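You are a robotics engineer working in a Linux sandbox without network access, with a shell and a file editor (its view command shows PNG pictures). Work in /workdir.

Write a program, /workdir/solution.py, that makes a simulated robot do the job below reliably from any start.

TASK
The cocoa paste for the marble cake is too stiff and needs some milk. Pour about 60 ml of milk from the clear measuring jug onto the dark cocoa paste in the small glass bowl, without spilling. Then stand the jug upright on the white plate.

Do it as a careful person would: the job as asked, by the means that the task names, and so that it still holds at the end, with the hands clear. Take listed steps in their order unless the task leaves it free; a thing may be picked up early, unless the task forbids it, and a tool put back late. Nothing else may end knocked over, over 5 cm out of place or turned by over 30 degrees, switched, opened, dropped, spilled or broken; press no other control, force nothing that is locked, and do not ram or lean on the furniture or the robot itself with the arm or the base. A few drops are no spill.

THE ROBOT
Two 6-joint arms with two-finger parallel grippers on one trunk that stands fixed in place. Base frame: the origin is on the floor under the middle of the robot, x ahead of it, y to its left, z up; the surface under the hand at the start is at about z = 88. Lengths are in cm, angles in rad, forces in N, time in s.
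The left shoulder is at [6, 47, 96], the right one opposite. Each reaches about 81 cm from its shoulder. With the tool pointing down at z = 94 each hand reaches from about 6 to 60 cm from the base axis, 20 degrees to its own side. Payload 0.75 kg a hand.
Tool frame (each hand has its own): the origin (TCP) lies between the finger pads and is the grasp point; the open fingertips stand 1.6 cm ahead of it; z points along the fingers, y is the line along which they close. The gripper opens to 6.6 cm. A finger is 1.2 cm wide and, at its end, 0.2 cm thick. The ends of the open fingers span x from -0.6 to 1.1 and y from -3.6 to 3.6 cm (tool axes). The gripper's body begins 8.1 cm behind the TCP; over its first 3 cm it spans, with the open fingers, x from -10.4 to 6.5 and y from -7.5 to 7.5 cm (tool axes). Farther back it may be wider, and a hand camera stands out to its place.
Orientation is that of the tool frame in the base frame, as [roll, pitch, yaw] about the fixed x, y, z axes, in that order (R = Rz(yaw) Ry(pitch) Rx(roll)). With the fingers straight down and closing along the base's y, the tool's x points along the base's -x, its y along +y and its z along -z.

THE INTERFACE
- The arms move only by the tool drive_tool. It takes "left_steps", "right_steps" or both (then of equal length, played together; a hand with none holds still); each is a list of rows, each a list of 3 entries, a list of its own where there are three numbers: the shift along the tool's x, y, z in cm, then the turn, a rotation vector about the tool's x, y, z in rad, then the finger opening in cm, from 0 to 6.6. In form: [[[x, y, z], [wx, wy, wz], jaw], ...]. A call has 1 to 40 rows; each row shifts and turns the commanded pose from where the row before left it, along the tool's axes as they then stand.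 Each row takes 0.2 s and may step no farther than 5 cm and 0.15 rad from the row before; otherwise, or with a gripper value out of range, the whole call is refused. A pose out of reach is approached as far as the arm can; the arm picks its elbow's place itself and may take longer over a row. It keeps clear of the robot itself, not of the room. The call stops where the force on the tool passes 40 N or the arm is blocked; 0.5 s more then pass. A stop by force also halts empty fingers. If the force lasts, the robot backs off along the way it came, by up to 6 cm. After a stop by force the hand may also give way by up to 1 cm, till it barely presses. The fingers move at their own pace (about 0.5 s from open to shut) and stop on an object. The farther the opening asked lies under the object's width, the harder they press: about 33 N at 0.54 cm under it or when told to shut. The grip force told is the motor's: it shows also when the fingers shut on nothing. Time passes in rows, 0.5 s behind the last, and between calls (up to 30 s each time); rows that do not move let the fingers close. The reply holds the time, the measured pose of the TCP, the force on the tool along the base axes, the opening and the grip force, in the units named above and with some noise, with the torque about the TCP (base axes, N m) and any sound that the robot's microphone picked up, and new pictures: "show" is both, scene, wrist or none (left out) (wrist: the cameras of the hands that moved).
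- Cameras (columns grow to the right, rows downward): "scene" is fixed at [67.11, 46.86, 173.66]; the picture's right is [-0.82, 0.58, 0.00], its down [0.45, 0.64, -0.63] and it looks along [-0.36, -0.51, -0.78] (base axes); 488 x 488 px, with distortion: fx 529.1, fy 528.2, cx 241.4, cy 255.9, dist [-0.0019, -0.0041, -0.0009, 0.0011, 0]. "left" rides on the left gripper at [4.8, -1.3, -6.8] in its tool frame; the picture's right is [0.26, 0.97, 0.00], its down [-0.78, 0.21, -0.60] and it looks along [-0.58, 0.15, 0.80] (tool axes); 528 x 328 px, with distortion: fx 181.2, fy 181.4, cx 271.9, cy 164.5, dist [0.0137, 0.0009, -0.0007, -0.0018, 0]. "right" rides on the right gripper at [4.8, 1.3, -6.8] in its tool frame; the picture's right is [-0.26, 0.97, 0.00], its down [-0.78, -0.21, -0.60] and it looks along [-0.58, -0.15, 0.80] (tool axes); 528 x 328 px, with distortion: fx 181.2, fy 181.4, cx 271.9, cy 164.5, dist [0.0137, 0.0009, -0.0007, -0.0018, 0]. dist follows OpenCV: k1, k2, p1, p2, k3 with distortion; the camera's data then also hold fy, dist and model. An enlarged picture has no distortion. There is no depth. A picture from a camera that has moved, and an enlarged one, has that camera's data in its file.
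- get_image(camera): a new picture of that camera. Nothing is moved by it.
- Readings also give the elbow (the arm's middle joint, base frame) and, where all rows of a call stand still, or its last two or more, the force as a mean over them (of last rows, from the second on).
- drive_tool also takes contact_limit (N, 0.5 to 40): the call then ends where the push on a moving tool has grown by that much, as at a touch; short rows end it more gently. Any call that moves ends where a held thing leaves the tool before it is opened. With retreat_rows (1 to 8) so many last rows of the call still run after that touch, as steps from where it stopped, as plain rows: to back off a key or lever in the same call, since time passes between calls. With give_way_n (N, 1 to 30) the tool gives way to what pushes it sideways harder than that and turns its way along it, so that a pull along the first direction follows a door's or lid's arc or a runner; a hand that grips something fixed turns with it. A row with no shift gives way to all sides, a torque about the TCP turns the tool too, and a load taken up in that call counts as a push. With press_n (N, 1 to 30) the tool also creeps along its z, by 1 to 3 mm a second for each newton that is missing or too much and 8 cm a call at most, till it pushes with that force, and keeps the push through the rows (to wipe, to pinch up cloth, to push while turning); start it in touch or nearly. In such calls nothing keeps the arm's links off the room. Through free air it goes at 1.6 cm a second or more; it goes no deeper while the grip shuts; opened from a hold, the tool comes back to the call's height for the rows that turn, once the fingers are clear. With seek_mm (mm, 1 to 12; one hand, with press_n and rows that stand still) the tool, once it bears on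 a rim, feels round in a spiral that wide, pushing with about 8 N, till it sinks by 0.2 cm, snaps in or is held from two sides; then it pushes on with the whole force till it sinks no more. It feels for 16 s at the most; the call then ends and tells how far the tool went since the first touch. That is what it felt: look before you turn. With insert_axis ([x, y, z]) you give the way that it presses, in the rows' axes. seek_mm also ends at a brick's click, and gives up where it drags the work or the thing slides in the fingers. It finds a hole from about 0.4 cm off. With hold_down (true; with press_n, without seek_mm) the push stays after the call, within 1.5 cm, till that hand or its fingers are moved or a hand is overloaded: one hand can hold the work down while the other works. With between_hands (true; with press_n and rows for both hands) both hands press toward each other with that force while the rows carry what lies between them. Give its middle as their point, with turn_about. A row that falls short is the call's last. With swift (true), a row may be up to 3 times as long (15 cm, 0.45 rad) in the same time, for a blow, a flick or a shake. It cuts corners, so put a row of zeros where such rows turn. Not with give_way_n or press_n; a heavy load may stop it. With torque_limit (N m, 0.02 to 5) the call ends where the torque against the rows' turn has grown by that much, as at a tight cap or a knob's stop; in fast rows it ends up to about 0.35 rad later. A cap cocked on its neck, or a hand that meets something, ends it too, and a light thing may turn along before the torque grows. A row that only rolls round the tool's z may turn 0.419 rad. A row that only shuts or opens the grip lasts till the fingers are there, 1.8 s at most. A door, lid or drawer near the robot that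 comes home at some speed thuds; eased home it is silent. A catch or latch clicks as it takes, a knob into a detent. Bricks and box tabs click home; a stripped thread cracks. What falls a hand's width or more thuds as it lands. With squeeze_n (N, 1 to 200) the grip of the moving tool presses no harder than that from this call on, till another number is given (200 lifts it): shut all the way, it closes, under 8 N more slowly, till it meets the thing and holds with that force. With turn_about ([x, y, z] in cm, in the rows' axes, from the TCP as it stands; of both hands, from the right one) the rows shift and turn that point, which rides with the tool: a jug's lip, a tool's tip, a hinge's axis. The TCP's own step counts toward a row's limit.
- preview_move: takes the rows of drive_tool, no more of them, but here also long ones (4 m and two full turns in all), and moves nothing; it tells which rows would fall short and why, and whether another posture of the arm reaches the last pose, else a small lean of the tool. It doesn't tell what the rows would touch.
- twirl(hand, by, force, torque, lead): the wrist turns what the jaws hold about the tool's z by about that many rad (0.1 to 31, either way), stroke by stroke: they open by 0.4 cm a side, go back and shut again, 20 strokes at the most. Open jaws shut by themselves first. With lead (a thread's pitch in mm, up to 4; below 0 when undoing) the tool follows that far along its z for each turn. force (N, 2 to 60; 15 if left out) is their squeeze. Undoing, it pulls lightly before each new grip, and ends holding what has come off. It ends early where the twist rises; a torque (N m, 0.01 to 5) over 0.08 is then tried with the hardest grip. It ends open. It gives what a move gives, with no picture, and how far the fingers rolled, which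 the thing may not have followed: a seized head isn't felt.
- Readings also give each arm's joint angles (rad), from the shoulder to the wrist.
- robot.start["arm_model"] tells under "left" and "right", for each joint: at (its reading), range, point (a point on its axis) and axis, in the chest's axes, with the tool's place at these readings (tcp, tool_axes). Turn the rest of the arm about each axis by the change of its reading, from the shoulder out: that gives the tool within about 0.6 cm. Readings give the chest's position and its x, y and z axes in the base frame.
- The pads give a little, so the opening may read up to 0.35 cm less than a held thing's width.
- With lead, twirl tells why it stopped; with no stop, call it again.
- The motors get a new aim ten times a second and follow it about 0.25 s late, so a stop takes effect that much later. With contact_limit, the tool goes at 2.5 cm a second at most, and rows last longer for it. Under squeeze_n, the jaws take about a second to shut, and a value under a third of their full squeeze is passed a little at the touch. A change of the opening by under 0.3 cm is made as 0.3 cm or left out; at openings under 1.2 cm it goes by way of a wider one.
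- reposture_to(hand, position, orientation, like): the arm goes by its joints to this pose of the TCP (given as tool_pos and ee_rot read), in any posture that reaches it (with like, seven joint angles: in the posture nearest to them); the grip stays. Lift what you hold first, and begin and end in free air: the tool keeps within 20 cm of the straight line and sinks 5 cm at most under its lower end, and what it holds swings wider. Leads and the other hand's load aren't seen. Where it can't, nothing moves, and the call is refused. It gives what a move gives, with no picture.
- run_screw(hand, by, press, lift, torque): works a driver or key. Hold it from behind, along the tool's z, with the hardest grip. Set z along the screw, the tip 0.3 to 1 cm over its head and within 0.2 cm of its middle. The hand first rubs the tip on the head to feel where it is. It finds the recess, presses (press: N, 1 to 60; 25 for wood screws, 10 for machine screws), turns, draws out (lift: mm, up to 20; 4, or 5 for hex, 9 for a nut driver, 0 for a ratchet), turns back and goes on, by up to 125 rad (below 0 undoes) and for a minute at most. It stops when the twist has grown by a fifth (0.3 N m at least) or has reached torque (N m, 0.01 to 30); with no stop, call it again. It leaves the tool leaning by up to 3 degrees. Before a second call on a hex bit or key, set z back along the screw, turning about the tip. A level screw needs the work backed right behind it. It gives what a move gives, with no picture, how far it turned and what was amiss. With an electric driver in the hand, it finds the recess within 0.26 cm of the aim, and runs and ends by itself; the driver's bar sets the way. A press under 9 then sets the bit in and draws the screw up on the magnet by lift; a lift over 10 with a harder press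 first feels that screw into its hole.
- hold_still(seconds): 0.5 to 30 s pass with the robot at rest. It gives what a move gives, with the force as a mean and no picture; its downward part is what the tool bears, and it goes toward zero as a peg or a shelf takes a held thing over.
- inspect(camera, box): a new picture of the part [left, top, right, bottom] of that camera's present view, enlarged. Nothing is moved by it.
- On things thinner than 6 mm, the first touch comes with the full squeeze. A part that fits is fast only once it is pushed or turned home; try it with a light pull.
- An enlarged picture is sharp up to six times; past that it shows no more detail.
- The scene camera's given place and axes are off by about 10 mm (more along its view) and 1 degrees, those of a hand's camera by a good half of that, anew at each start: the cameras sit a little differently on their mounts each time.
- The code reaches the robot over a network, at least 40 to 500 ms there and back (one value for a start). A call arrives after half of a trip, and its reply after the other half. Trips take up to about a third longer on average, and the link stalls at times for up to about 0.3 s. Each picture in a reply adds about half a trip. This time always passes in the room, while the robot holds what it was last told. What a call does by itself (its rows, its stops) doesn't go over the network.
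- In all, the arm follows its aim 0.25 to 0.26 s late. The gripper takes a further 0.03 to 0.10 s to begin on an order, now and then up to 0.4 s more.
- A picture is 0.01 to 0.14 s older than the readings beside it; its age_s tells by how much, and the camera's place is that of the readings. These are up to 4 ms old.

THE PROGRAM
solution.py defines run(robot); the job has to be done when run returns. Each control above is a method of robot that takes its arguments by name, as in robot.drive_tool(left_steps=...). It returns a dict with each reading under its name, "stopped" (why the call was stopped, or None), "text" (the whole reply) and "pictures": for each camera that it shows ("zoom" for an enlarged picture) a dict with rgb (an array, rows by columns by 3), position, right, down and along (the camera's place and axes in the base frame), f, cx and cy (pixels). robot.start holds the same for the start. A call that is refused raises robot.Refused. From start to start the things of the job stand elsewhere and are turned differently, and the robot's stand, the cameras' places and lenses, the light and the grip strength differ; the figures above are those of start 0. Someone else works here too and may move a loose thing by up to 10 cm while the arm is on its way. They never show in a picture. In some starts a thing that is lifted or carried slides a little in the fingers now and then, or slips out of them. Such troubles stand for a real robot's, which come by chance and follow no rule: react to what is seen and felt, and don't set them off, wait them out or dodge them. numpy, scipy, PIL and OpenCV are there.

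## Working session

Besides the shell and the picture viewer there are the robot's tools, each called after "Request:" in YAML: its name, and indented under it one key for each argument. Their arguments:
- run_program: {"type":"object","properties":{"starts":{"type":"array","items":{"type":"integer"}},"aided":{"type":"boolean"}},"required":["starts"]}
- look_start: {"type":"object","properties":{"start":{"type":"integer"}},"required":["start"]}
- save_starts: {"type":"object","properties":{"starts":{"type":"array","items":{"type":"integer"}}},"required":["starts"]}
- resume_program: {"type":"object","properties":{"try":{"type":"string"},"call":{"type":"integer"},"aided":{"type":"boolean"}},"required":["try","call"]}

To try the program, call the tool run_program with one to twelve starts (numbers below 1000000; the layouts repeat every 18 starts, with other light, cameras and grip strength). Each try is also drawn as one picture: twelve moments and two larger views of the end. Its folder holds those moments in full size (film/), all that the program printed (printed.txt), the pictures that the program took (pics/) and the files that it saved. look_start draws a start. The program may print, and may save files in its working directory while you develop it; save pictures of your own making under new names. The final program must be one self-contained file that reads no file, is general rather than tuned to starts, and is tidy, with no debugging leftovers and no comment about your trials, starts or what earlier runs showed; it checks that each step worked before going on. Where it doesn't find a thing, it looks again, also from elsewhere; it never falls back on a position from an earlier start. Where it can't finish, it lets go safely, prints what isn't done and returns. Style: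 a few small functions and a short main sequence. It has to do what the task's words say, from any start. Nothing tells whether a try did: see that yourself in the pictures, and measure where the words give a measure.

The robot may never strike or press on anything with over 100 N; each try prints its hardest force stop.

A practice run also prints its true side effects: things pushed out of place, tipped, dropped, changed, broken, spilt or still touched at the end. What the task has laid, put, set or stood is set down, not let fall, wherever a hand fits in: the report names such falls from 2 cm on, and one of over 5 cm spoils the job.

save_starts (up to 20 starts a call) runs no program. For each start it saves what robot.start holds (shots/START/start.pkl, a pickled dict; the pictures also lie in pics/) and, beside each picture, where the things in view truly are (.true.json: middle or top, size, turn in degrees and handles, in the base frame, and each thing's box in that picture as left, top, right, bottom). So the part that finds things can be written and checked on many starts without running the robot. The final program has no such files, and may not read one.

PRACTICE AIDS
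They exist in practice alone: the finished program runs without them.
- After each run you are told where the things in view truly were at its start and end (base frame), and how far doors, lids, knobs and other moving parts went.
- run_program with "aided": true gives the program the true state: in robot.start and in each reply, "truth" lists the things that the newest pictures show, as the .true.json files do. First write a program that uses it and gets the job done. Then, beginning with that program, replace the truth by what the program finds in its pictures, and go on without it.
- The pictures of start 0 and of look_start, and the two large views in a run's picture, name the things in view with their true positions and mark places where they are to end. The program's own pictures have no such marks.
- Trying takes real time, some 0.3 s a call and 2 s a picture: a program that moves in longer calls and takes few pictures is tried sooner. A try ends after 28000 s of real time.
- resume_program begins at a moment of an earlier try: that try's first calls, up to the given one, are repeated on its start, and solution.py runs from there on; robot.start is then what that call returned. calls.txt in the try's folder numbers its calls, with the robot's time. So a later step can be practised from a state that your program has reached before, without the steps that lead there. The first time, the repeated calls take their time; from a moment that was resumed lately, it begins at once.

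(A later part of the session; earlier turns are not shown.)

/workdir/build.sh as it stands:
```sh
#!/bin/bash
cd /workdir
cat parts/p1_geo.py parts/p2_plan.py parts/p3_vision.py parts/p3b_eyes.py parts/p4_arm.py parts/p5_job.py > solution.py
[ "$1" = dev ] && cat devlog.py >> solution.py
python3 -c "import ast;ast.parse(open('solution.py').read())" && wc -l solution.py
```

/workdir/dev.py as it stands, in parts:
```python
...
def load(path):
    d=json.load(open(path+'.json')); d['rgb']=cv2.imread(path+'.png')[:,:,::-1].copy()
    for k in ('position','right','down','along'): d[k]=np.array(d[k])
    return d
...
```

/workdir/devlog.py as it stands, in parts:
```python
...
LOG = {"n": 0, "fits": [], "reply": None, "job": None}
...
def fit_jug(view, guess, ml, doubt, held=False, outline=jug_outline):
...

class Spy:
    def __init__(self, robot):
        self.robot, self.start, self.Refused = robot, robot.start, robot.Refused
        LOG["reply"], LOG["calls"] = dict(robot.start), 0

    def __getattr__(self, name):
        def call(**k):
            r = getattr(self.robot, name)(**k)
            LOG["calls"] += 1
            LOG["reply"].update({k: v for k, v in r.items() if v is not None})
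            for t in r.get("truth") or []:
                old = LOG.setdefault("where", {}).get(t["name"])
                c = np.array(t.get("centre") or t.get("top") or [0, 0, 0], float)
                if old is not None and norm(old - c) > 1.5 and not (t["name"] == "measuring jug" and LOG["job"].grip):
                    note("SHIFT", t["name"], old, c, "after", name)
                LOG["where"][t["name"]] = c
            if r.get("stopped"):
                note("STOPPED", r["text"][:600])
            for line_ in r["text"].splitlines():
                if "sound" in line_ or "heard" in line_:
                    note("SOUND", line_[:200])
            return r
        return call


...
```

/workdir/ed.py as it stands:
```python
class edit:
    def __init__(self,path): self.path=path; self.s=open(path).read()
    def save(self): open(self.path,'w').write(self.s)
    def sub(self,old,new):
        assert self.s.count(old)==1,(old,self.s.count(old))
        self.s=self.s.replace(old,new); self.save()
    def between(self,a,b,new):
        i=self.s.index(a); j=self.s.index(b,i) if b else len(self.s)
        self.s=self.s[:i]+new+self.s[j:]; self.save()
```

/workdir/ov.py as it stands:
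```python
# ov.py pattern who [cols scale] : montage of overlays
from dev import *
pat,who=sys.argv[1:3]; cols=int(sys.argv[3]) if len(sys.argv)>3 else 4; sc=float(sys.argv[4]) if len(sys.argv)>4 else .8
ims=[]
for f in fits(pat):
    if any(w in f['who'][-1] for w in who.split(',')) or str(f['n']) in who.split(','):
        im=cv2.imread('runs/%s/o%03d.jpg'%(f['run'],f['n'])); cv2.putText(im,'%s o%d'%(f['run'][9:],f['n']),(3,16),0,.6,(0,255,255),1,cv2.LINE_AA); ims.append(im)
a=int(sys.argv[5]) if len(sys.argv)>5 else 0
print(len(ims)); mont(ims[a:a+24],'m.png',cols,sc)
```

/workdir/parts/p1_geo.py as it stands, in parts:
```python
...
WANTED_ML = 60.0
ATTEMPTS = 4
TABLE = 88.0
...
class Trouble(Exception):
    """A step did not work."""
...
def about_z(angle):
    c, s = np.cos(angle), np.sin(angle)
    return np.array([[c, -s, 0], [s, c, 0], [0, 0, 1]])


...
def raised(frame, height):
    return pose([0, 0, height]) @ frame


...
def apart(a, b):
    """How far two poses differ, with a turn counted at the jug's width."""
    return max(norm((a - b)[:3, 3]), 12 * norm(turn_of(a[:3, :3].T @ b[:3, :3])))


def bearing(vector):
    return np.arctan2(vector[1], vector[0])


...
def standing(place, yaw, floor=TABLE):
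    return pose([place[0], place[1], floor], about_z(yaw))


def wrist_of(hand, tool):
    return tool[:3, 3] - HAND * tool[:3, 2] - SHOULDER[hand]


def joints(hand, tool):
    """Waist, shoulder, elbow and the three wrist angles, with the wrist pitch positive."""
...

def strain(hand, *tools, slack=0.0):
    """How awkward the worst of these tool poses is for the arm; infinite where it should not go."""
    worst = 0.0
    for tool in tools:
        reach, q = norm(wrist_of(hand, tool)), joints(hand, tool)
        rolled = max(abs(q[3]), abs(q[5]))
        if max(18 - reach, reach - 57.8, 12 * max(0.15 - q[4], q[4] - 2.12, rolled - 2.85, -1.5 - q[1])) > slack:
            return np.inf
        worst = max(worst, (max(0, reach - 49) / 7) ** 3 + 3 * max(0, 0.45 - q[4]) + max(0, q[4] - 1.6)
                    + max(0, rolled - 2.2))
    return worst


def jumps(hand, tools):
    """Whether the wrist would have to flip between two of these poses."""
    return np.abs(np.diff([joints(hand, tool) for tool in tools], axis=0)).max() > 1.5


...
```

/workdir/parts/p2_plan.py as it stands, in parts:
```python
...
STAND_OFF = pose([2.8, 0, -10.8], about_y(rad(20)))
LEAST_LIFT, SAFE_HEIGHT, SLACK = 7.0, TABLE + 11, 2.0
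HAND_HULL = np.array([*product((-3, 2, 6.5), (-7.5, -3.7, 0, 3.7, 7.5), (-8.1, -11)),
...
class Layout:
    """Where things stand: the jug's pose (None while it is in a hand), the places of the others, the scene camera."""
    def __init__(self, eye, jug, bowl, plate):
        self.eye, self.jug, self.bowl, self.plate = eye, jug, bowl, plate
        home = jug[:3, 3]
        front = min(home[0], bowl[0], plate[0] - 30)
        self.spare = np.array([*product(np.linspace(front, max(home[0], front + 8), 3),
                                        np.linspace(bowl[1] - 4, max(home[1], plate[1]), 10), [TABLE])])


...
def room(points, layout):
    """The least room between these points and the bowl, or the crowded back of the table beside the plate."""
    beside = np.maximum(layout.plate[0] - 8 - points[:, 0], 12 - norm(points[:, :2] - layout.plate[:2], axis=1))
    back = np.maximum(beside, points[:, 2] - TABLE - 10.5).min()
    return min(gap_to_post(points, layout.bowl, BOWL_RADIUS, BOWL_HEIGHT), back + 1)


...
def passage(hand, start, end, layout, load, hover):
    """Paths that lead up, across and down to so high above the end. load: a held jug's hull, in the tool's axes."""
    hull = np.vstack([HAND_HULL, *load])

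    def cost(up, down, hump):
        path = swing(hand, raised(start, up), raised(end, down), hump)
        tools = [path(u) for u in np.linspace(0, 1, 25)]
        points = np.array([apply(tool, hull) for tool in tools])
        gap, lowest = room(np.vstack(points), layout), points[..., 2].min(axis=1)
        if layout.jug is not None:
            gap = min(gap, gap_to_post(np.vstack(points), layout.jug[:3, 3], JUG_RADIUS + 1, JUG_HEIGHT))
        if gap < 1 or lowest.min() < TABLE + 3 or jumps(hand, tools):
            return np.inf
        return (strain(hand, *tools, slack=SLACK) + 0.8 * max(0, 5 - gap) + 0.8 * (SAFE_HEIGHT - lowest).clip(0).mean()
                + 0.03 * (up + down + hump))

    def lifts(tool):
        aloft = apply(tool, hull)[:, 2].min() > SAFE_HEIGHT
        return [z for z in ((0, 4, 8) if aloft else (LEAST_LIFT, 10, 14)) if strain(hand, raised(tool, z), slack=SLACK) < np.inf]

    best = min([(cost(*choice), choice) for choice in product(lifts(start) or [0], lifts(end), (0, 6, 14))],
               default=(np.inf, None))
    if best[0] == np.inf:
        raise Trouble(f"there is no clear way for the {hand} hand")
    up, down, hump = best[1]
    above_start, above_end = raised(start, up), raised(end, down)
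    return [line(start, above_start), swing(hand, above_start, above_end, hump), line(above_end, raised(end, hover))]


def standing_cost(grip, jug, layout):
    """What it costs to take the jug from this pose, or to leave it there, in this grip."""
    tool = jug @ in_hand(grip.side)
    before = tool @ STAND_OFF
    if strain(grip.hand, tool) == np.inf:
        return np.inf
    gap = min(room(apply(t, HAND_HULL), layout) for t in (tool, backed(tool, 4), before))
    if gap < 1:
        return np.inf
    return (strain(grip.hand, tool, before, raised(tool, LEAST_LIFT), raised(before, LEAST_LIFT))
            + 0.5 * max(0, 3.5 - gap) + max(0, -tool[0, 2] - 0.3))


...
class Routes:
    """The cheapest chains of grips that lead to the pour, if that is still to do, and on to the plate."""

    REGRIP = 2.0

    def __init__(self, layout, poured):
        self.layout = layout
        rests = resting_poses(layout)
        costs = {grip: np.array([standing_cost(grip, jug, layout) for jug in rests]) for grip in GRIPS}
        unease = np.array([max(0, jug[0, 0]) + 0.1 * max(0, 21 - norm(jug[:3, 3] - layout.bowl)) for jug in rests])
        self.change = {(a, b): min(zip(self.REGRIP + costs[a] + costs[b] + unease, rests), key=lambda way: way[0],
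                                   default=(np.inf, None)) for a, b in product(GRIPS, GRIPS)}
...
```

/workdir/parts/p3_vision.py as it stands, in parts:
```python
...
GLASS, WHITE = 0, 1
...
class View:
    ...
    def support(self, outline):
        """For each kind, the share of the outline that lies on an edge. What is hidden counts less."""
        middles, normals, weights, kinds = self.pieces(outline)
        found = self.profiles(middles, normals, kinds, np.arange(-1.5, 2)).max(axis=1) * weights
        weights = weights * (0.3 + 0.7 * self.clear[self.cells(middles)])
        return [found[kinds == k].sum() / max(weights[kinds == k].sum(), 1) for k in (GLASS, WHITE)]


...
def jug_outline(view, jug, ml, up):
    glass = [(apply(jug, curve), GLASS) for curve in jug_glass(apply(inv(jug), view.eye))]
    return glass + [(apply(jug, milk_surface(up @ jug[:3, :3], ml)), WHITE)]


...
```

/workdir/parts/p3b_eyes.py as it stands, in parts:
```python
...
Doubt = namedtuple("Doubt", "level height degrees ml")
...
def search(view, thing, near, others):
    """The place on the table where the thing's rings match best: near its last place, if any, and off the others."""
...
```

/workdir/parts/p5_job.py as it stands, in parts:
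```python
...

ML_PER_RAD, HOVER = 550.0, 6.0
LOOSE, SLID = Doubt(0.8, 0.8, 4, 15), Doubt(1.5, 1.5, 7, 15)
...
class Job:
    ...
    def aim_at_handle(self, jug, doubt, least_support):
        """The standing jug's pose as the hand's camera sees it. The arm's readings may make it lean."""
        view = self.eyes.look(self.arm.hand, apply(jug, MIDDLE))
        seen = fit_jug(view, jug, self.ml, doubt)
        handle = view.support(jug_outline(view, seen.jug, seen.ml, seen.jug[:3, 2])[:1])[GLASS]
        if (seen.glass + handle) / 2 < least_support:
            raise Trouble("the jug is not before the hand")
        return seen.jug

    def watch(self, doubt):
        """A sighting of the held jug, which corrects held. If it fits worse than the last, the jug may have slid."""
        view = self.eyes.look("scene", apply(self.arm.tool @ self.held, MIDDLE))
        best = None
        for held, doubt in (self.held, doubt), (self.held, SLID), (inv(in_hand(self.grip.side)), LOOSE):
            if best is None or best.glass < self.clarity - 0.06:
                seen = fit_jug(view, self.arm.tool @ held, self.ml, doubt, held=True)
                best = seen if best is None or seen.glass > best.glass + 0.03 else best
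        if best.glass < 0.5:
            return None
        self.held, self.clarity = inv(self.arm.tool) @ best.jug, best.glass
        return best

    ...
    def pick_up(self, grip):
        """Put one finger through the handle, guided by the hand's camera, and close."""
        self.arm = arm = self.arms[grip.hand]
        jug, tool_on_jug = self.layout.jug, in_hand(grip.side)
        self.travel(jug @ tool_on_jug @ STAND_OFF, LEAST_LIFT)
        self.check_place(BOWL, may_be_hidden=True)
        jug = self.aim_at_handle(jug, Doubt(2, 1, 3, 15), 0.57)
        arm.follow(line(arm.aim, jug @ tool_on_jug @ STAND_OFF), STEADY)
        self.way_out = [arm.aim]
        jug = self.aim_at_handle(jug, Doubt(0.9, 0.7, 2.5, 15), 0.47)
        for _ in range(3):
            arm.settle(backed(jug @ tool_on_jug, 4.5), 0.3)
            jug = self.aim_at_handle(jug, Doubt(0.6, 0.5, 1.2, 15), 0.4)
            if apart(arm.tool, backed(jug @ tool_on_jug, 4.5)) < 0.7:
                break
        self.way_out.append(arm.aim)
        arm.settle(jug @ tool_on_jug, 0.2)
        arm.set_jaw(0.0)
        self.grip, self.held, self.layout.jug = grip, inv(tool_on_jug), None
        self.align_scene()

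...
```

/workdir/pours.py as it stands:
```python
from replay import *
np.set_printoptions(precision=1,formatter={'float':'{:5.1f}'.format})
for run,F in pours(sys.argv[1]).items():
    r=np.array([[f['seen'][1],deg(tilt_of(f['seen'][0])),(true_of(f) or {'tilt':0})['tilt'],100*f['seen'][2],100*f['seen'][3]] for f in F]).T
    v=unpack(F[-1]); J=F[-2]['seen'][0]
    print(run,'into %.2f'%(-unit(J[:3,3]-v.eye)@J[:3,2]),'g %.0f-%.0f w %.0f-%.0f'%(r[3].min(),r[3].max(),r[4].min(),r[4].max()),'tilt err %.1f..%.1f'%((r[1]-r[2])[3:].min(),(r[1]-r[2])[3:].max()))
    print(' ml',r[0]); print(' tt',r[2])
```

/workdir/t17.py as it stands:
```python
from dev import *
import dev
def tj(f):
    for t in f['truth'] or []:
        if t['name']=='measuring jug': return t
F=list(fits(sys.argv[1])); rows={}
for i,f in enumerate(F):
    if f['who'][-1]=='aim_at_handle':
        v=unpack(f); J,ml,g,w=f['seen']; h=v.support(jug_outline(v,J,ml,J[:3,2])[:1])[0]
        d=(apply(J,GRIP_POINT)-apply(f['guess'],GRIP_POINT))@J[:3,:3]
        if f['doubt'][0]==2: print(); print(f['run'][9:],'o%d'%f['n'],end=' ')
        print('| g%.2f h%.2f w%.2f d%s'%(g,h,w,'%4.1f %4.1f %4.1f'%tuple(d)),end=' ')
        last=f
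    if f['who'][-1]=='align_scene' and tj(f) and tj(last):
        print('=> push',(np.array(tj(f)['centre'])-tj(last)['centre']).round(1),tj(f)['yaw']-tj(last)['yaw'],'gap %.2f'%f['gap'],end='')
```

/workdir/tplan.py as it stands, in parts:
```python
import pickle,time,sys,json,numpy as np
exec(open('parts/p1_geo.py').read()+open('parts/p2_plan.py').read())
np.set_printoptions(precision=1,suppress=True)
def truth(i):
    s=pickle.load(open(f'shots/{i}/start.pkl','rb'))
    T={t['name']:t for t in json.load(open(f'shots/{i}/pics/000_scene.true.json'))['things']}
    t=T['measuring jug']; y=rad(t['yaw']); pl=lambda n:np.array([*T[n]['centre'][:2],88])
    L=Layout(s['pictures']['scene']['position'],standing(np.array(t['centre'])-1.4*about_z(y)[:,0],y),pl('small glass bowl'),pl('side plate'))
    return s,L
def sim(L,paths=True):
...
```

```bash
cd /workdir; ls runs/016_start129 | grep -v '^o[0-9]'; head -12 runs/016_start129/calls.txt | cut -c1-250; grep -h settle runs/016*/dev.txt | python3 -c "
import sys,re,numpy as np
F=[np.linalg.norm(eval(re.search(r'F (\[.*?\])',l).group(1))) for l in sys.stdin]; print(np.percentile(F,[50,90,99,100]))"; for s in 129 131; do grep -A12 stand_on_plate runs/016_start$s/dev.txt | cut -c1-175; done; python3 -c "
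import pickle; m=pickle.load(open('shots/0/start.pkl','rb'))['arm_model']['left']; print([j['range'] for j in m['joints']] if 'joints' in m else m)"
```

```text
calls.txt
dev.txt
film
film.png
fits.pkl
pics
printed.txt
solution.py
1 1.7 s drive_tool
2 6.5 s drive_tool
3 6.7 s inspect
4 9.0 s drive_tool
5 16.1 s drive_tool
6 16.2 s inspect
7 16.8 s inspect
8 17.2 s inspect
9 17.9 s inspect
10 18.7 s inspect
11 20.7 s inspect
12 21.0 s inspect
[ 6.39255562 16.17711812 20.8581317  24.57742867]
 270.9 stand_on_plate
 270.9 carry [64.74  0.69 88.6 ] yaw -150.0 tilt 0.0 6.0
 270.9   o052 bowl [ 49.91 -29.01  87.86] 0.88 TRUE [49.5, -28.8, 92.5] yaw -111.0 tilt 0 z [88.0, 97.0]
 284.9   o053 plate [64.72  0.65 87.66] 0.70 TRUE [64.0, 1.0, 89.0] yaw -90.0 tilt 0 z [88.0, 90.0]
 284.9 put_down [64.72  0.65 88.6 ]
 284.9   o054 watch [65.4   1.13 94.  ] yaw -150.0 tilt 1.6 ml 62.6 g 0.79 w 0.66 moved 1.2 2deg TRUE [63.4, 0.6, 101.7] yaw -149.0 tilt 2 z [94.1, 109.3]
 288.1     settle 1 calls, off 0.33 [ 0.24  0.09 -0.21] lead [-0.12  0.04  0.66] 1.4deg F [5.6, -3.1, 3.8] gap 0.84
 288.1   o055 watch [64.85  0.79 92.33] yaw -149.5 tilt 0.6 ml 64.0 g 0.76 w 0.59 moved 0.0 0deg TRUE [62.8, 0.2, 100.0] yaw -149.0 tilt 1 z [92.6, 107.3]
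 290.6     settle 1 calls, off 0.18 [-0.02  0.03  0.17] lead [-0.09  0.    0.49] 1.1deg F [4.5, -1.9, 4.1] gap 0.84
 292.5     settle 1 calls, off 0.09 [-0.06 -0.01  0.02] lead [-0.03  0.01  0.46] 0.8deg F [3.6, -2.0, 3.3] gap 0.84
 292.5 withdraw
 295.1     jaw left 3.6 gap 3.63 [55.43 -4.92 97.53] TRUE [62.6, 0.1, 95.9] yaw -148.0 tilt 0 z [88.6, 103.1]
 313.6   o056 fit_st [64.42  0.38 88.39] yaw -149.3 tilt 0.6 ml 75.9 g 0.88 w 0.43 moved 0.3 1deg TRUE [62.6, 0.1, 95.9] yaw -148.0 tilt 0 z [88.6, 103.1]
 286.9 stand_on_plate
 286.9 carry [67.95 10.73 88.6 ] yaw -150.0 tilt 0.0 6.0
 286.9   o051 bowl [ 42.99 -10.1   87.98] 0.87 TRUE [44.0, -9.8, 92.5] yaw -45.0 tilt 0 z [88.0, 97.0]
 300.6   o052 plate [68.   10.87 88.21] 0.53 TRUE [69.0, 11.0, 89.0] yaw -90.0 tilt 0 z [88.0, 90.0]
 300.6   o053 plate [68.01 10.83 88.16] 0.52 TRUE [69.0, 11.0, 89.0] yaw -90.0 tilt 0 z [88.0, 90.0]
 300.6 put_down [68.   10.87 88.6 ]
 300.6   o054 watch [66.39  9.71 94.02] yaw -150.6 tilt 7.4 ml 84.4 g 0.47 w 0.24 moved 1.0 7deg TRUE [66.4, 11.9, 101.2] yaw -151.0 tilt 7 z [92.8, 109.6]
 300.6   o055 watch [65.85 12.57 94.18] yaw -150.6 tilt 6.7 ml 62.1 g 0.71 w 0.36 moved 2.0 6deg TRUE [66.4, 11.9, 101.2] yaw -151.0 tilt 7 z [92.8, 109.6]
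 300.6   o056 watch [66.34  9.77 94.06] yaw -150.5 tilt 7.6 ml 86.7 g 0.48 w 0.24 moved 1.0 7deg TRUE [66.4, 11.9, 101.2] yaw -151.0 tilt 7 z [92.8, 109.6]
 308.0     settle 1 calls, off 0.22 [-0.01 -0.04 -0.22] lead [0.05 0.09 0.15] 1.4deg F [1.6, 0.9, 3.1] gap 0.48
 308.0   o057 watch [68.1  11.03 92.81] yaw -150.0 tilt 0.2 ml 60.6 g 0.74 w 0.34 moved 0.4 1deg TRUE [67.9, 10.6, 99.8] yaw -150.0 tilt 1 z [92.5, 107.1]
 310.7     settle 1 calls, off 0.26 [0.02 0.04 0.26] lead [ 0.03  0.05 -0.11] 1.1deg F [4.0, -1.1, 2.8] gap 0.48
 319.2     settle 7 calls, off 0.35 [ 0.07 -0.16  0.31] lead [ 0.28  0.62 -2.39] 2.4deg F [3.1, -2.0, 10.4] gap 0.48
{'at': [0.85626, 0.03822, 0.0, 1.12539, 0.00105, 1.98845, 0.85486], 'range': [[-3.05433, 3.05433], [-1.81514, 1.22173], [0.0, 0.0], [0.03491, 3.10669], [-3.05433, 3.05433], [-1.8326, 2.19911], [-3.05433, 3.05433]], 'point': [[6.0, 47.0, -4.8], [6.0, 47.0, 0.0], [6.0, 47.0, 0.0], [10.65, 41.64, 29.75], [22.68, 27.77, 37.67], [28.7, 20.83, 41.64], [28.62, 20.91, 31.16]], 'axis': [[0.0, 0.0, -1.0], [0.7554, 0.6553, 0.0], [0.0, 0.0, 0.0], [0.7554, 0.6553, 0.0], [-0.6017, 0.6936, -0.3961], [0.7557, 0.655, -0.001], [0.0075, -0.0072, 0.9999]], 'slides': [False, False, False, False, False, False, False], 'tcp': [28.56, 20.98, 21.66], 'tool_axes': [[-1.0, 0.001, 0.0068], [0.001, 1.0, 0.0071], [-0.0067, 0.0072, -1.0]]}
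```

```bash
cd /workdir; for d in runs/016*; do echo -n "${d#runs/016_start}: "; grep -E "jaw (left|right) 0.0|settle" $d/dev.txt | grep -v "gap 3\.[0-9]" | sed -E 's/.*jaw (l|r).*gap ([0-9.]+).*/| \1\2/; s/.*settle ([0-9]).*gap ([0-9.]+)/\2(\1)/' | tr '\n' ' '; echo; done; python3 ov.py '016_start131' 48,55,57 3 1.0
```

```text
126: | l0.88 0.91(1) 0.91(1) 0.88(1) | r0.83 0.81(1) 0.81(1) 0.81(2) 0.81(1) 0.78(1) 0.78(1) 0.78(5) | l0.81 0.81(1) 0.81(1) 0.81(4) 
127: | l0.96 0.96(1) 0.96(1) 0.93(1) | r0.89 0.89(1) 0.89(2) 0.89(1) 0.89(1) 0.89(2) 0.89(2) 0.89(1) | l0.81 0.85(4) 0.85(5) 0.85(2) 
128: 
129: | l0.93 0.93(1) 0.93(1) 0.93(1) | r0.93 0.93(1) 0.93(2) 0.93(1) 0.93(1) 0.93(3) 0.93(2) 0.93(2) | l0.84 0.84(1) 0.84(1) 0.84(1) 
130: | l0.86 0.86(1) 0.86(1) 0.86(1) | l0.86 0.86(1) 0.86(2) 0.86(1) 0.86(1) 0.86(3) 0.86(4) 0.86(2) 
131: | l0.81 0.62(1) 0.62(1) 0.62(1) | r0.86 0.88(2) 0.88(2) 0.88(1) 0.88(1) 0.57(2) 0.57(2) 0.57(4) | l0.84 0.48(1) 0.48(1) 0.48(7) 
132: | r0.87 0.80(1) 0.80(2) 0.80(1) 0.80(1) 0.61(1) 0.61(1) 0.61(1) | l0.84 0.61(2) 0.61(1) 0.61(1) 
133: | r0.95 0.80(1) 0.62(3) 0.62(3) 0.62(1) 0.45(1) 0.45(1) 0.45(1) | l0.85 0.65(4) 0.65(2) 0.65(2) 
134: | l0.84 0.86(4) 0.86(3) 0.86(1) | r0.80 0.80(1) 0.82(2) 0.80(2) 0.80(2) 0.80(1) 0.80(1) 0.80(1) | l0.92 0.90(1) 0.90(1) 0.90(1) 
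135: | l0.88 0.88(1) 0.65(3) 0.65(2) | l0.95 0.95(1) 0.95(2) 0.88(2) | r0.95 0.95(1) 0.95(1) 0.95(1) 0.95(2) 0.88(3) 0.88(2) 0.88(1) | l0.82 0.61(1) 0.61(1) 0.61(2) 
136: | l0.84 0.84(3) 0.84(3) 0.81(3) | r0.81 0.84(1) 0.81(1) 0.81(2) 0.81(1) 0.81(2) 0.81(2) 0.81(5) | l0.84 0.84(1) 0.84(1) 0.84(1) 
137: | l0.94 0.95(1) 0.95(2) 0.94(1) 0.94(1) 0.94(1) 0.94(1) 0.94(5) 
3
```

View /workdir/m.png

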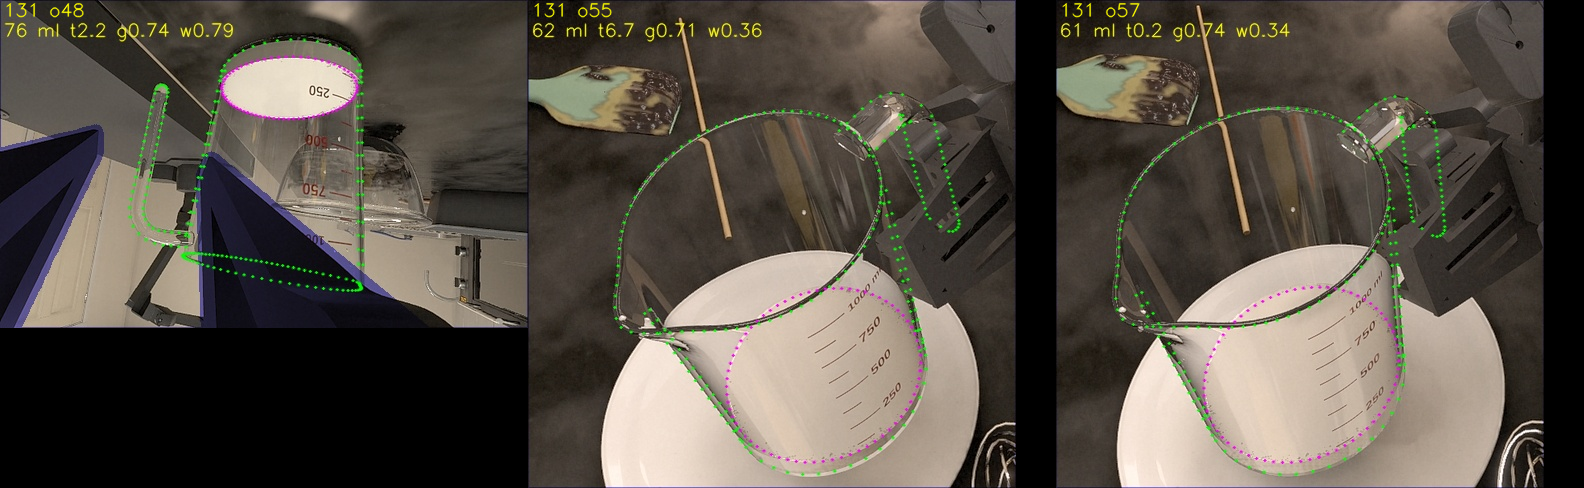

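```bash
cd /workdir; python3 - <<'E'
from ed import edit
e=edit('parts/p1_geo.py')
e.sub('ATTEMPTS = 4','ATTEMPTS = 6')
e.between('def strain(','def jumps(','''def strain(hand, *tools):
    """How awkward the worst of these tool poses is for the arm; infinite where it cannot go."""
    worst = 0.0
    for tool in tools:
        reach, q = norm(wrist_of(hand, tool)), joints(hand, tool)
        rolled = max(abs(q[3]), abs(q[5]))
        near_limit = max(0, 19 - reach, reach - 57, 25 * max(0.2 - q[4], q[4] - 2.06, rolled - 2.85, -1.6 - q[1]))
        if near_limit > 3:
            return np.inf
        worst = max(worst, (max(0, reach - 49) / 7) ** 3 + 3 * max(0, 0.45 - q[4]) + max(0, q[4] - 1.6)
                    + max(0, rolled - 2.2) + 1.5 * near_limit)
    return worst


''')
e=edit('parts/p2_plan.py')
e.sub('LEAST_LIFT, SAFE_HEIGHT, SLACK = 7.0, TABLE + 11, 2.0','HOVER, SAFE_HEIGHT = 6.0, TABLE + 11')
e.sub('strain(hand, *tools, slack=SLACK)','strain(hand, *tools[2:])')
e.sub('''((0, 4, 8) if aloft else (LEAST_LIFT, 10, 14)) if strain(hand, raised(tool, z), slack=SLACK) < np.inf]''','''((0, 4, 8) if aloft else (HOVER, 9, 13)) if strain(hand, raised(tool, z)) < np.inf]''')
e.sub('product(lifts(start) or [0], lifts(end)','product(lifts(start) or [HOVER], lifts(end)')
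e.sub('raised(tool, LEAST_LIFT), raised(before, LEAST_LIFT)','raised(tool, HOVER), raised(before, HOVER)')
e.sub('REGRIP = 2.0','REGRIP = 1.5')
e=edit('parts/p5_job.py')
e.sub('ML_PER_RAD, HOVER = 550.0, 6.0','ML_PER_RAD = 550.0')
e.sub('STAND_OFF, LEAST_LIFT)','STAND_OFF, HOVER)')
e.between('        seen = fit_jug(view, jug, self.ml, doubt)\n        handle','    def watch(','''        for widening in (1, 1.5):
            seen = fit_jug(view, jug, self.ml, Doubt(*np.multiply(doubt, widening)))
            handle = view.support(jug_outline(view, seen.jug, seen.ml, seen.jug[:3, 2])[:1])[GLASS]
            if np.mean(sorted([handle, seen.glass, seen.white])[1:]) > least_support and apart(seen.jug, jug) < 6.5:
                return seen.jug
        raise Trouble("the jug is not before the hand")

''')
e.sub('Doubt(0.9, 0.7, 2.5, 15), 0.47)','Doubt(0.9, 0.7, 2.5, 15), 0.52)')
e.sub('Doubt(0.6, 0.5, 1.2, 15), 0.4)','Doubt(0.6, 0.5, 1.2, 15), 0.42)')
e=edit('devlog.py')
e.sub('class Spy:','''def snap(name):
    inner = getattr(Job, name)

    def outer(self):
        if self.grip:
            LOG["snaps"] = LOG.get("snaps", 0) + 1
            rgb = self.eyes.robot.inspect(camera=self.arm.hand, box=[140, 80, 400, 260])["pictures"]["zoom"]["rgb"][:, :, ::-1].copy()
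            cv2.putText(rgb, "%s %s %.2f" % (name, self.arm.hand, self.arm.gap), (3, 36), 0, 0.6, (0, 255, 255), 1, cv2.LINE_AA)
            cv2.imwrite("g%02d.jpg" % LOG["snaps"], rgb)
        return inner(self)
    setattr(Job, name, outer)


snap("align_scene")
snap("withdraw")


class Spy:''')
E
cat > tnoise.py <<'E'
from tplan import *
import copy
rng=np.random.default_rng(int(sys.argv[1])); mover=float(sys.argv[3]); bad=0
for k in range(int(sys.argv[2])):
    i=rng.integers(58); s,L=truth(i)
    e=np.r_[rng.normal(0,1.5,2),0]; P=[L.jug[:3,3]+e,L.bowl+e,L.plate+e]; w=-1
    if mover:
        while 1:
            w=rng.integers(3); d=rng.uniform(5,10)*about_z(rng.uniform(0,7))[:,0]; Q=list(P); Q[w]=P[w]+d
            if norm(Q[0]-Q[1])>17 and norm(Q[0]-Q[2])>18 and norm(Q[1]-Q[2])>20 and Q[0][0]>29 and Q[1][0]>30: P=Q; break
    L=Layout(L.eye,standing(P[0],bearing(L.jug[:3,0])),P[1],P[2]); txt='%d L%d e%s w%d %s'%(i,i%18,e[:2],w,d[:2] if mover else '')
    try:
        n,r=sim(L)
        if 'NOWAY' in r or max(float(x) for x in __import__('re').findall(r'\((\d+\.\d)',r))>5: print(txt,n,r)
    except Trouble as t: print(txt,'FAIL',t); bad+=1
print('bad',bad)
E
python3 tnoise.py 1 80 0 > a.txt & python3 tnoise.py 2 80 1 > b.txt; wait; cat a.txt b.txt
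```

```text
41 L5 e[-0.5 -1.4] w-1  3  l+1(0.1) >[38,8,140](0.4) r-1(0.1) POUR(7.2 y-160 d52 w6.7) >[38,8,140](0.1) l+1(0.4) PLATE(1.8 y-150)
12 L12 e[-1.2  0.1] w-1  2  l-1(0.0) >[42,21,150](0.4) l+1(0.3) POUR(5.6 y-160 d58 w0.6) PLATE(1.2 y-150)
bad 0
48 L12 e[-0.8 -0.6] w2 [5.5 2.2] 2  l-1(0.0) >[42,23,150](0.3) l+1(0.4) POUR(8.0 y-160 d58 w0.6) PLATE(1.5 y-140)
51 L15 e[-1.6 -0.8] w1 [0.4 7.6] FAIL no grip on the handle leads on from here
40 L4 e[1.8 0.1] w2 [ 4.8 -6.3] FAIL no grip on the handle leads on from here
30 L12 e[-1.1 -1. ] w2 [-3.3  7.3] 1  l-1(0.0) POUR(9.0 y40 d58 w0.7) PLATE(1.4 y140)
14 L14 e[-0.2  1.1] w2 [ 5.7 -5.2] FAIL no grip on the handle leads on from here
47 L11 e[-0.8 -2. ] w1 [9.4 3. ] FAIL no grip on the handle leads on from here
41 L5 e[-0.7  3.1] w1 [-0.2 -9.5] 2  r-1(0.1) POUR(7.2 y-160 d50 w6.5) >[38,11,-180](0.0) l+1(0.0) PLATE(1.3 y-150)
41 L5 e[-0.4 -0.4] w1 [-1.  -6.4] 2  r-1(0.0) POUR(7.2 y-160 d50 w6.6) >[42,11,-180](0.1) l+1(0.0) PLATE(1.7 y-150)
25 L7 e[ 0.2 -0.4] w2 [8.6 0.6] 2  r-1(0.1) POUR(0.6 y160 d42 w0.6) >[41,13,-180](0.0) l+1(0.0) PLATE(9.2 y-150)
35 L17 e[0.2 1.3] w2 [-9.1 -0.5] FAIL no grip on the handle leads on from here
17 L17 e[-0.5  1.1] w0 [7.9 3.5] FAIL no grip on the handle leads on from here
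41 L5 e[-1.5  2.2] w2 [ 4.7 -3.1] 1  l+1(0.1) POUR(5.9 y-170 d55 w4.8) PLATE(3.9 y-150)
12 L12 e[0.2 1. ] w0 [-9.   2.4] 2  l-1(0.0) >[43,22,150](0.3) l+1(0.4) POUR(5.4 y-160 d58 w0.6) PLATE(1.2 y-140)
11 L11 e[-3.  -3.2] w1 [5.5 4.1] FAIL no grip on the handle leads on from here
11 L11 e[2.7 0.4] w1 [ 8.2 -0.9] 3  l+1(0.0) >[37,10,-90](0.2) r+1(0.1) POUR(5.1 y-50 d51 w4.8) >[37,10,-90](0.1) l+1(0.2) PLATE(1.3 y-150)
bad 7
```

```bash
cd /workdir; python3 - <<'E'
from ed import edit
e=edit('parts/p2_plan.py')
e.sub('''        home = jug[:3, 3]
''','''        home, self.back = jug[:3, 3], plate[0] - 8
''')
e.sub('np.maximum(layout.plate[0] - 8 - points[:, 0],','np.maximum(layout.back - points[:, 0],')
E
./build.sh dev; python3 tplan.py 12 18;  python3 tplan.py 41 42; python3 tplan.py 30 32; python3 tplan.py 23 24; python3 tplan.py 38 39
```

```text
1194 solution.py
12 2  l-1(0.0) >[44,21,150](0.4) l+1(0.3) POUR(7.7 y-160 d58 w0.6) PLATE(1.2 y-140) 1.4s
13 3  l-1(0.1) >[31,9,130](0.4) r-1(0.6) POUR(0.7 y-170 d50 w0.6) >[31,16,-170](0.0) l+1(0.2) PLATE(1.2 y-150) 1.6s
14 3  l+1(0.0) >[39,-4,-180](0.0) r-1(0.0) POUR(1.7 y120 d50 w1.2) >[39,-4,-180](0.0) l+1(0.0) PLATE(1.7 y-150) 2.2s
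15 2  r+1(1.0) POUR(1.0 y-70 d37 w1.0) >[34,6,-100](0.2) l+1(0.1) PLATE(1.5 y-150) 1.3s
16 3  l+1(0.0) >[34,16,-170](0.2) r-1(0.1) POUR(0.6 y170 d38 w0.6) >[34,16,-170](0.1) l+1(0.2) PLATE(1.2 y-150) 1.7s
17 3  l-1(0.0) >[34,2,110](0.1) r-1(0.5) POUR(0.6 y170 d39 w0.6) >[38,9,-180](0.0) l+1(0.0) PLATE(1.5 y-150) 1.7s
41 1  l+1(0.1) POUR(8.9 y-160 d57 w5.4) PLATE(1.7 y-150) 0.7s
30 2  l-1(0.0) >[44,21,150](0.4) l+1(0.3) POUR(7.7 y-160 d58 w0.7) PLATE(1.2 y-140) 1.3s
31 2  l-1(0.1) >[39,16,140](0.3) l+1(0.5) POUR(3.1 y-160 d56 w1.1) PLATE(1.2 y-150) 1.4s
23 1  l+1(0.1) POUR(4.1 y-160 d57 w0.7) PLATE(1.7 y-150) 0.7s
38 1  r-1(0.0) POUR(1.6 y110 d42 w0.9) PLATE(3.4 y150) 1.6s
```

Request:
run_program:
  starts: [12,41,30,128,13,14,15,16,17,23,31,38]
  aided: true

```text
start 12: the program ran to its end; ended at 356 s after 166 calls; force stops 1, the hardest at 40 N; side effects: none; picture: runs/017_start12/film.png
truly, at the start (base frame, cm): measuring jug middle [48.3, 9.7, 95.2], turned 89.0 degrees; small glass bowl middle [42.9, -12.0, 92.5], turned -16.0 degrees; side plate middle [69.0, 21.0, 89.0], turned -90.0 degrees; oven glove middle [40.7, -71.9, 89.4], turned -86.0 degrees
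truly, at the end (base frame, cm): measuring jug middle [67.8, 20.1, 95.9], turned -150.0 degrees; small glass bowl middle [42.9, -12.0, 92.5], turned -16.0 degrees; side plate middle [69.0, 21.0, 89.0], turned -90.0 degrees; oven glove middle [40.7, -71.9, 89.4], turned -86.0 degrees; kitchen scale tare button middle [46.6, 79.2, 89.9], slid to -0.0 (shut 0.0, open 0.2); kitchen scale middle [55.0, 85.0, 88.9], turned -88.0 degrees
truly, parts that move: kitchen scale tare button slides from 0 (shut) to 2 (open) mm: -0 at the start, -0 to -0 on the way, -0 at the end; baking cupboard drawer slides from 0 (shut) to 475 (open) mm: 0 at the start, 0 to 0 on the way, 0 at the end
Trying again: the left arm was stopped: stopped in row 26 (left hand): the force on the tool passed its limit at 40 N (the readings are from after the stop); the commanded pose is now the measured one.

start 41: the program ran to its end; ended at 181 s after 103 calls; force stops 0; side effects: none; picture: runs/017_start41/film.png
truly, at the start (base frame, cm): measuring jug middle [37.2, 11.7, 95.2], turned -173.0 degrees; small glass bowl middle [44.0, -9.8, 92.5], turned -45.0 degrees; side plate middle [69.0, 11.0, 89.0], turned -90.0 degrees; oven glove middle [40.7, -81.9, 89.4], turned -86.0 degrees
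truly, at the end (base frame, cm): measuring jug middle [68.6, 10.8, 95.9], turned -152.0 degrees; small glass bowl middle [44.0, -9.8, 92.5], turned -45.0 degrees; side plate middle [69.0, 11.0, 89.0], turned -90.0 degrees; kitchen scale tare button middle [46.6, 69.2, 89.9], slid to -0.0 (shut 0.0, open 0.2); kitchen scale middle [55.0, 75.0, 88.9], turned -88.0 degrees
truly, parts that move: kitchen scale tare button slides from 0 (shut) to 2 (open) mm: -0 at the start, -0 to -0 on the way, -0 at the end; baking cupboard drawer slides from 0 (shut) to 475 (open) mm: 0 at the start, 0 to 0 on the way, 0 at the end
Poured 56 ml.

start 30: the program ran to its end; ended at 358 s after 172 calls; force stops 1, the hardest at 40 N; side effects: none; picture: runs/017_start30/film.png
truly, at the start (base frame, cm): measuring jug middle [48.3, 9.7, 95.2], turned 89.0 degrees; small glass bowl middle [42.9, -12.0, 92.5], turned -16.0 degrees; side plate middle [69.0, 21.0, 89.0], turned -90.0 degrees; oven glove middle [40.7, -71.9, 89.4], turned -86.0 degrees
truly, at the end (base frame, cm): measuring jug middle [68.7, 21.5, 95.9], turned -150.0 degrees; small glass bowl middle [42.9, -12.0, 92.5], turned -16.0 degrees; side plate middle [69.0, 21.0, 89.0], turned -90.0 degrees; kitchen scale tare button middle [46.6, 79.2, 89.9], slid to -0.0 (shut 0.0, open 0.2); kitchen scale middle [55.0, 85.0, 88.9], turned -88.0 degrees
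truly, parts that move: kitchen scale tare button slides from 0 (shut) to 2 (open) mm: -0 at the start, -0 to -0 on the way, -0 at the end; baking cupboard drawer slides from 0 (shut) to 475 (open) mm: 0 at the start, 0 to 0 on the way, 0 at the end
Poured 61 ml.
Trying again: the left arm was stopped: stopped in row 6 (left hand): the force on the tool passed its limit at 40 N (the readings are from after the stop); the commanded pose is now the measured one.

start 128: the program ran to its end; ended at 252 s after 122 calls; force stops 0; side effects: none; picture: runs/017_start128/film.png
truly, at the start (base frame, cm): measuring jug middle [36.5, -5.5, 95.2], turned -176.0 degrees; small glass bowl middle [51.4, -30.8, 92.5], turned -74.0 degrees; side plate middle [64.0, 1.0, 89.0], turned -90.0 degrees; kitchen scale tare button middle [41.6, 59.2, 89.9], slid to -0.0 (shut 0.0, open 0.2); kitchen scale middle [50.0, 65.0, 88.9], turned -88.0 degrees; whisk middle [53.5, 21.0, 90.7], turned -87.0 degrees
truly, at the end (base frame, cm): measuring jug middle [63.4, 0.8, 95.9], turned -152.0 degrees; small glass bowl middle [51.4, -30.8, 92.5], turned -74.0 degrees; side plate middle [64.0, 1.0, 89.0], turned -90.0 degrees; oven glove middle [35.7, -91.9, 89.4], turned -86.0 degrees; kitchen scale tare button middle [41.6, 59.2, 89.9], slid to -0.0 (shut 0.0, open 0.2); kitchen scale middle [50.0, 65.0, 88.9], turned -88.0 degrees
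truly, parts that move: kitchen scale tare button slides from 0 (shut) to 2 (open) mm: -0 at the start, -0 to -0 on the way, -0 at the end; baking cupboard drawer slides from 0 (shut) to 475 (open) mm: 0 at the start, 0 to 0 on the way, 0 at the end
Poured 61 ml.

start 13: the program ran to its end; ended at 343 s after 165 calls; force stops 0; side effects: none; picture: runs/017_start13/film.png
truly, at the start (base frame, cm): measuring jug middle [31.9, 14.0, 95.2], turned 73.0 degrees; small glass bowl middle [42.8, -9.6, 92.5], turned 155.0 degrees; side plate middle [64.0, 16.0, 89.0], turned -90.0 degrees; oven glove middle [35.7, -76.9, 89.4], turned -86.0 degrees; pastry brush middle [63.0, -44.5, 88.6], turned -2.0 degrees
truly, at the end (base frame, cm): measuring jug middle [63.1, 15.1, 95.9], turned -148.0 degrees; small glass bowl middle [42.8, -9.6, 92.5], turned 155.0 degrees; side plate middle [64.0, 16.0, 89.0], turned -90.0 degrees; oven glove middle [35.7, -76.9, 89.4], turned -86.0 degrees; kitchen scale middle [50.0, 80.0, 88.9], turned -88.0 degrees
truly, parts that move: baking cupboard drawer slides from 0 (shut) to 475 (open) mm: 0 at the start, 0 to 0 on the way, 0 at the end; kitchen scale tare button slides from 0 (shut) to 2 (open) mm: -0 at the start, -0 to -0 on the way, -0 at the end
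Poured 65 ml.

start 14: the program ran to its end; ended at 322 s after 173 calls; force stops 0; side effects: none; picture: runs/017_start14/film.png
truly, at the start (base frame, cm): measuring jug middle [43.6, 17.4, 95.2], turned -174.0 degrees; small glass bowl middle [56.3, -18.0, 92.5], turned -143.0 degrees; side plate middle [69.0, 11.0, 89.0], turned -90.0 degrees; oven glove middle [40.7, -81.9, 89.4], turned -86.0 degrees
truly, at the end (base frame, cm): measuring jug middle [68.0, 10.4, 95.9], turned -152.0 degrees; small glass bowl middle [56.3, -18.0, 92.5], turned -143.0 degrees; side plate middle [69.0, 11.0, 89.0], turned -90.0 degrees; oven glove middle [40.7, -81.9, 89.4], turned -86.0 degrees; kitchen scale tare button middle [46.6, 69.2, 89.9], slid to -0.0 (shut 0.0, open 0.2); kitchen scale middle [55.0, 75.0, 88.9], turned -88.0 degrees
truly, parts that move: kitchen scale tare button slides from 0 (shut) to 2 (open) mm: -0 at the start, -0 to -0 on the way, -0 at the end; baking cupboard drawer slides from 0 (shut) to 475 (open) mm: 0 at the start, 0 to 0 on the way, 0 at the end
Poured 57 ml.

start 15: the program ran to its end; ended at 133 s after 62 calls; force stops 0; side effects: none; picture: runs/017_start15/film.png
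truly, at the start (base frame, cm): measuring jug middle [36.9, 4.9, 95.2], turned -80.0 degrees; small glass bowl middle [37.0, -19.1, 92.5], turned 4.0 degrees; side plate middle [64.0, 6.0, 89.0], turned -90.0 degrees; whisk middle [53.5, 26.0, 90.7], turned -87.0 degrees
truly, at the end (base frame, cm): measuring jug middle [33.7, 5.7, 95.2], turned -82.0 degrees; small glass bowl middle [37.0, -19.1, 92.5], turned 4.0 degrees; side plate middle [64.0, 6.0, 89.0], turned -90.0 degrees; oven glove middle [35.6, -86.9, 89.4], turned -86.0 degrees; kitchen scale middle [50.0, 70.0, 88.9], turned -88.0 degrees
truly, parts that move: baking cupboard drawer slides from 0 (shut) to 475 (open) mm: 0 at the start, 0 to 0 on the way, 0 at the end
Trying again: this grip leads nowhere.
Trying again: no grip on the handle leads on from here.
Trying again: no grip on the handle leads on from here.
Trying again: no grip on the handle leads on from here.
Trying again: no grip on the handle leads on from here.
Trying again: no grip on the handle leads on from here.
Not done: pouring the milk and standing the jug on the plate.

start 16: the program ran to its end; ended at 129 s after 65 calls; force stops 0; side effects: none; picture: runs/017_start16/film.png
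truly, at the start (base frame, cm): measuring jug middle [35.2, 15.1, 95.2], turned -115.0 degrees; small glass bowl middle [34.3, -14.3, 92.5], turned 122.0 degrees; side plate middle [64.0, 16.0, 89.0], turned -90.0 degrees; oven glove middle [35.7, -76.9, 89.4], turned -86.0 degrees; whisk middle [53.5, 36.0, 90.7], turned -87.0 degrees; pastry brush middle [63.0, -44.5, 88.6], turned -2.0 degrees
truly, at the end (base frame, cm): measuring jug middle [31.1, 5.8, 95.2], turned -136.0 degrees; small glass bowl middle [34.3, -14.3, 92.5], turned 122.0 degrees; side plate middle [64.0, 16.0, 89.0], turned -90.0 degrees; oven glove middle [35.7, -76.9, 89.4], turned -86.0 degrees; kitchen scale tare button middle [41.6, 74.2, 89.9], slid to -0.0 (shut 0.0, open 0.2); kitchen scale middle [50.0, 80.0, 88.9], turned -88.0 degrees
truly, parts that move: kitchen scale tare button slides from 0 (shut) to 2 (open) mm: -0 at the start, -0 to -0 on the way, -0 at the end
Trying again: this grip leads nowhere.
Trying again: no grip on the handle leads on from here.
Trying again: no grip on the handle leads on from here.
Trying again: no grip on the handle leads on from here.
Trying again: no grip on the handle leads on from here.
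Trying again: no grip on the handle leads on from here.
Not done: pouring the milk and standing the jug on the plate.

start 17: the program ran to its end; ended at 317 s after 171 calls; force stops 0; side effects: none; picture: runs/017_start17/film.png
truly, at the start (base frame, cm): measuring jug middle [38.1, 9.8, 95.2], turned 22.0 degrees; small glass bowl middle [38.9, -21.7, 92.5], turned 159.0 degrees; side plate middle [64.0, 6.0, 89.0], turned -90.0 degrees; whisk middle [53.5, 26.0, 90.7], turned -87.0 degrees
truly, at the end (base frame, cm): measuring jug middle [63.1, 5.7, 95.9], turned -150.0 degrees; small glass bowl middle [38.9, -21.7, 92.5], turned 159.0 degrees; side plate middle [64.0, 6.0, 89.0], turned -90.0 degrees; oven glove middle [35.7, -86.9, 89.4], turned -86.0 degrees; kitchen scale middle [50.0, 70.0, 88.9], turned -88.0 degrees
truly, parts that move: top tool cabinet drawer slides from 0 (shut) to 475 (open) mm: 0 at the start, 0 to 0 on the way, 0 at the end; baking cupboard drawer slides from 0 (shut) to 475 (open) mm: 0 at the start, 0 to 0 on the way, 0 at the end
Poured 61 ml.

start 23: the program ran to its end; ended at 200 s after 98 calls; force stops 0; side effects: none; picture: runs/017_start23/film.png
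truly, at the start (base frame, cm): measuring jug middle [37.3, 11.7, 95.2], turned -173.0 degrees; small glass bowl middle [44.0, -9.8, 92.5], turned -45.0 degrees; side plate middle [69.0, 11.0, 89.0], turned -90.0 degrees
truly, at the end (base frame, cm): measuring jug middle [68.5, 10.7, 95.9], turned -152.0 degrees; small glass bowl middle [44.0, -9.8, 92.5], turned -45.0 degrees; side plate middle [69.0, 11.0, 89.0], turned -90.0 degrees; kitchen scale tare button middle [46.6, 69.2, 89.9], slid to -0.0 (shut 0.0, open 0.2); kitchen scale middle [55.0, 75.0, 88.9], turned -88.0 degrees
truly, parts that move: kitchen scale tare button slides from 0 (shut) to 2 (open) mm: -0 at the start, -0 to -0 on the way, -0 at the end; baking cupboard drawer slides from 0 (shut) to 475 (open) mm: 0 at the start, 0 to 0 on the way, 0 at the end
Poured 59 ml.

start 31: the program ran to its end; ended at 175 s after 93 calls; force stops 0; side effects: none; picture: runs/017_start31/film.png
truly, at the start (base frame, cm): measuring jug middle [31.9, 14.0, 95.2], turned 73.0 degrees; small glass bowl middle [42.8, -9.6, 92.5], turned 155.0 degrees; side plate middle [64.0, 16.0, 89.0], turned -90.0 degrees; oven glove middle [35.7, -76.9, 89.4], turned -86.0 degrees; whisk middle [53.5, 36.0, 90.7], turned -87.0 degrees; pastry brush middle [63.0, -44.5, 88.6], turned -2.0 degrees
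truly, at the end (base frame, cm): measuring jug middle [30.1, 6.5, 95.2], turned 141.0 degrees; small glass bowl middle [42.8, -9.6, 92.5], turned 155.0 degrees; side plate middle [64.0, 16.0, 89.0], turned -90.0 degrees; oven glove middle [35.7, -76.9, 89.4], turned -86.0 degrees; kitchen scale middle [50.0, 80.0, 88.9], turned -88.0 degrees
truly, parts that move: baking cupboard drawer slides from 0 (shut) to 475 (open) mm: 0 at the start, 0 to 0 on the way, 0 at the end; kitchen scale tare button slides from 0 (shut) to 2 (open) mm: -0 at the start, -0 to -0 on the way, -0 at the end; oven door turns from 0 (shut) to 88 (open) degrees: -0 at the start, -0 to -0 on the way, -0 at the end
Trying again: this grip leads nowhere.
Trying again: no grip on the handle leads on from here.
Trying again: no grip on the handle leads on from here.
Trying again: no grip on the handle leads on from here.
Trying again: no grip on the handle leads on from here.
Trying again: no grip on the handle leads on from here.
Not done: pouring the milk and standing the jug on the plate.

start 38: the program ran to its end; ended at 175 s after 93 calls; force stops 0; side effects: none; picture: runs/017_start38/film.png
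truly, at the start (base frame, cm): measuring jug middle [36.5, -5.5, 95.2], turned -176.0 degrees; small glass bowl middle [51.4, -30.8, 92.5], turned -74.0 degrees; side plate middle [64.0, 1.0, 89.0], turned -90.0 degrees; kitchen scale tare button middle [41.6, 59.2, 89.9], slid to -0.0 (shut 0.0, open 0.2); kitchen scale middle [50.0, 65.0, 88.9], turned -88.0 degrees; whisk middle [53.5, 21.0, 90.7], turned -87.0 degrees
truly, at the end (base frame, cm): measuring jug middle [62.8, 1.6, 95.9], turned 150.0 degrees; small glass bowl middle [51.4, -30.8, 92.5], turned -74.0 degrees; side plate middle [64.0, 1.0, 89.0], turned -90.0 degrees; kitchen scale tare button middle [41.6, 59.2, 89.9], slid to -0.0 (shut 0.0, open 0.2); kitchen scale middle [50.0, 65.0, 88.9], turned -88.0 degrees
truly, parts that move: kitchen scale tare button slides from 0 (shut) to 2 (open) mm: -0 at the start, -0 to -0 on the way, -0 at the end; baking cupboard drawer slides from 0 (shut) to 475 (open) mm: 0 at the start, 0 to 0 on the way, 0 at the end
Poured 58 ml.
```

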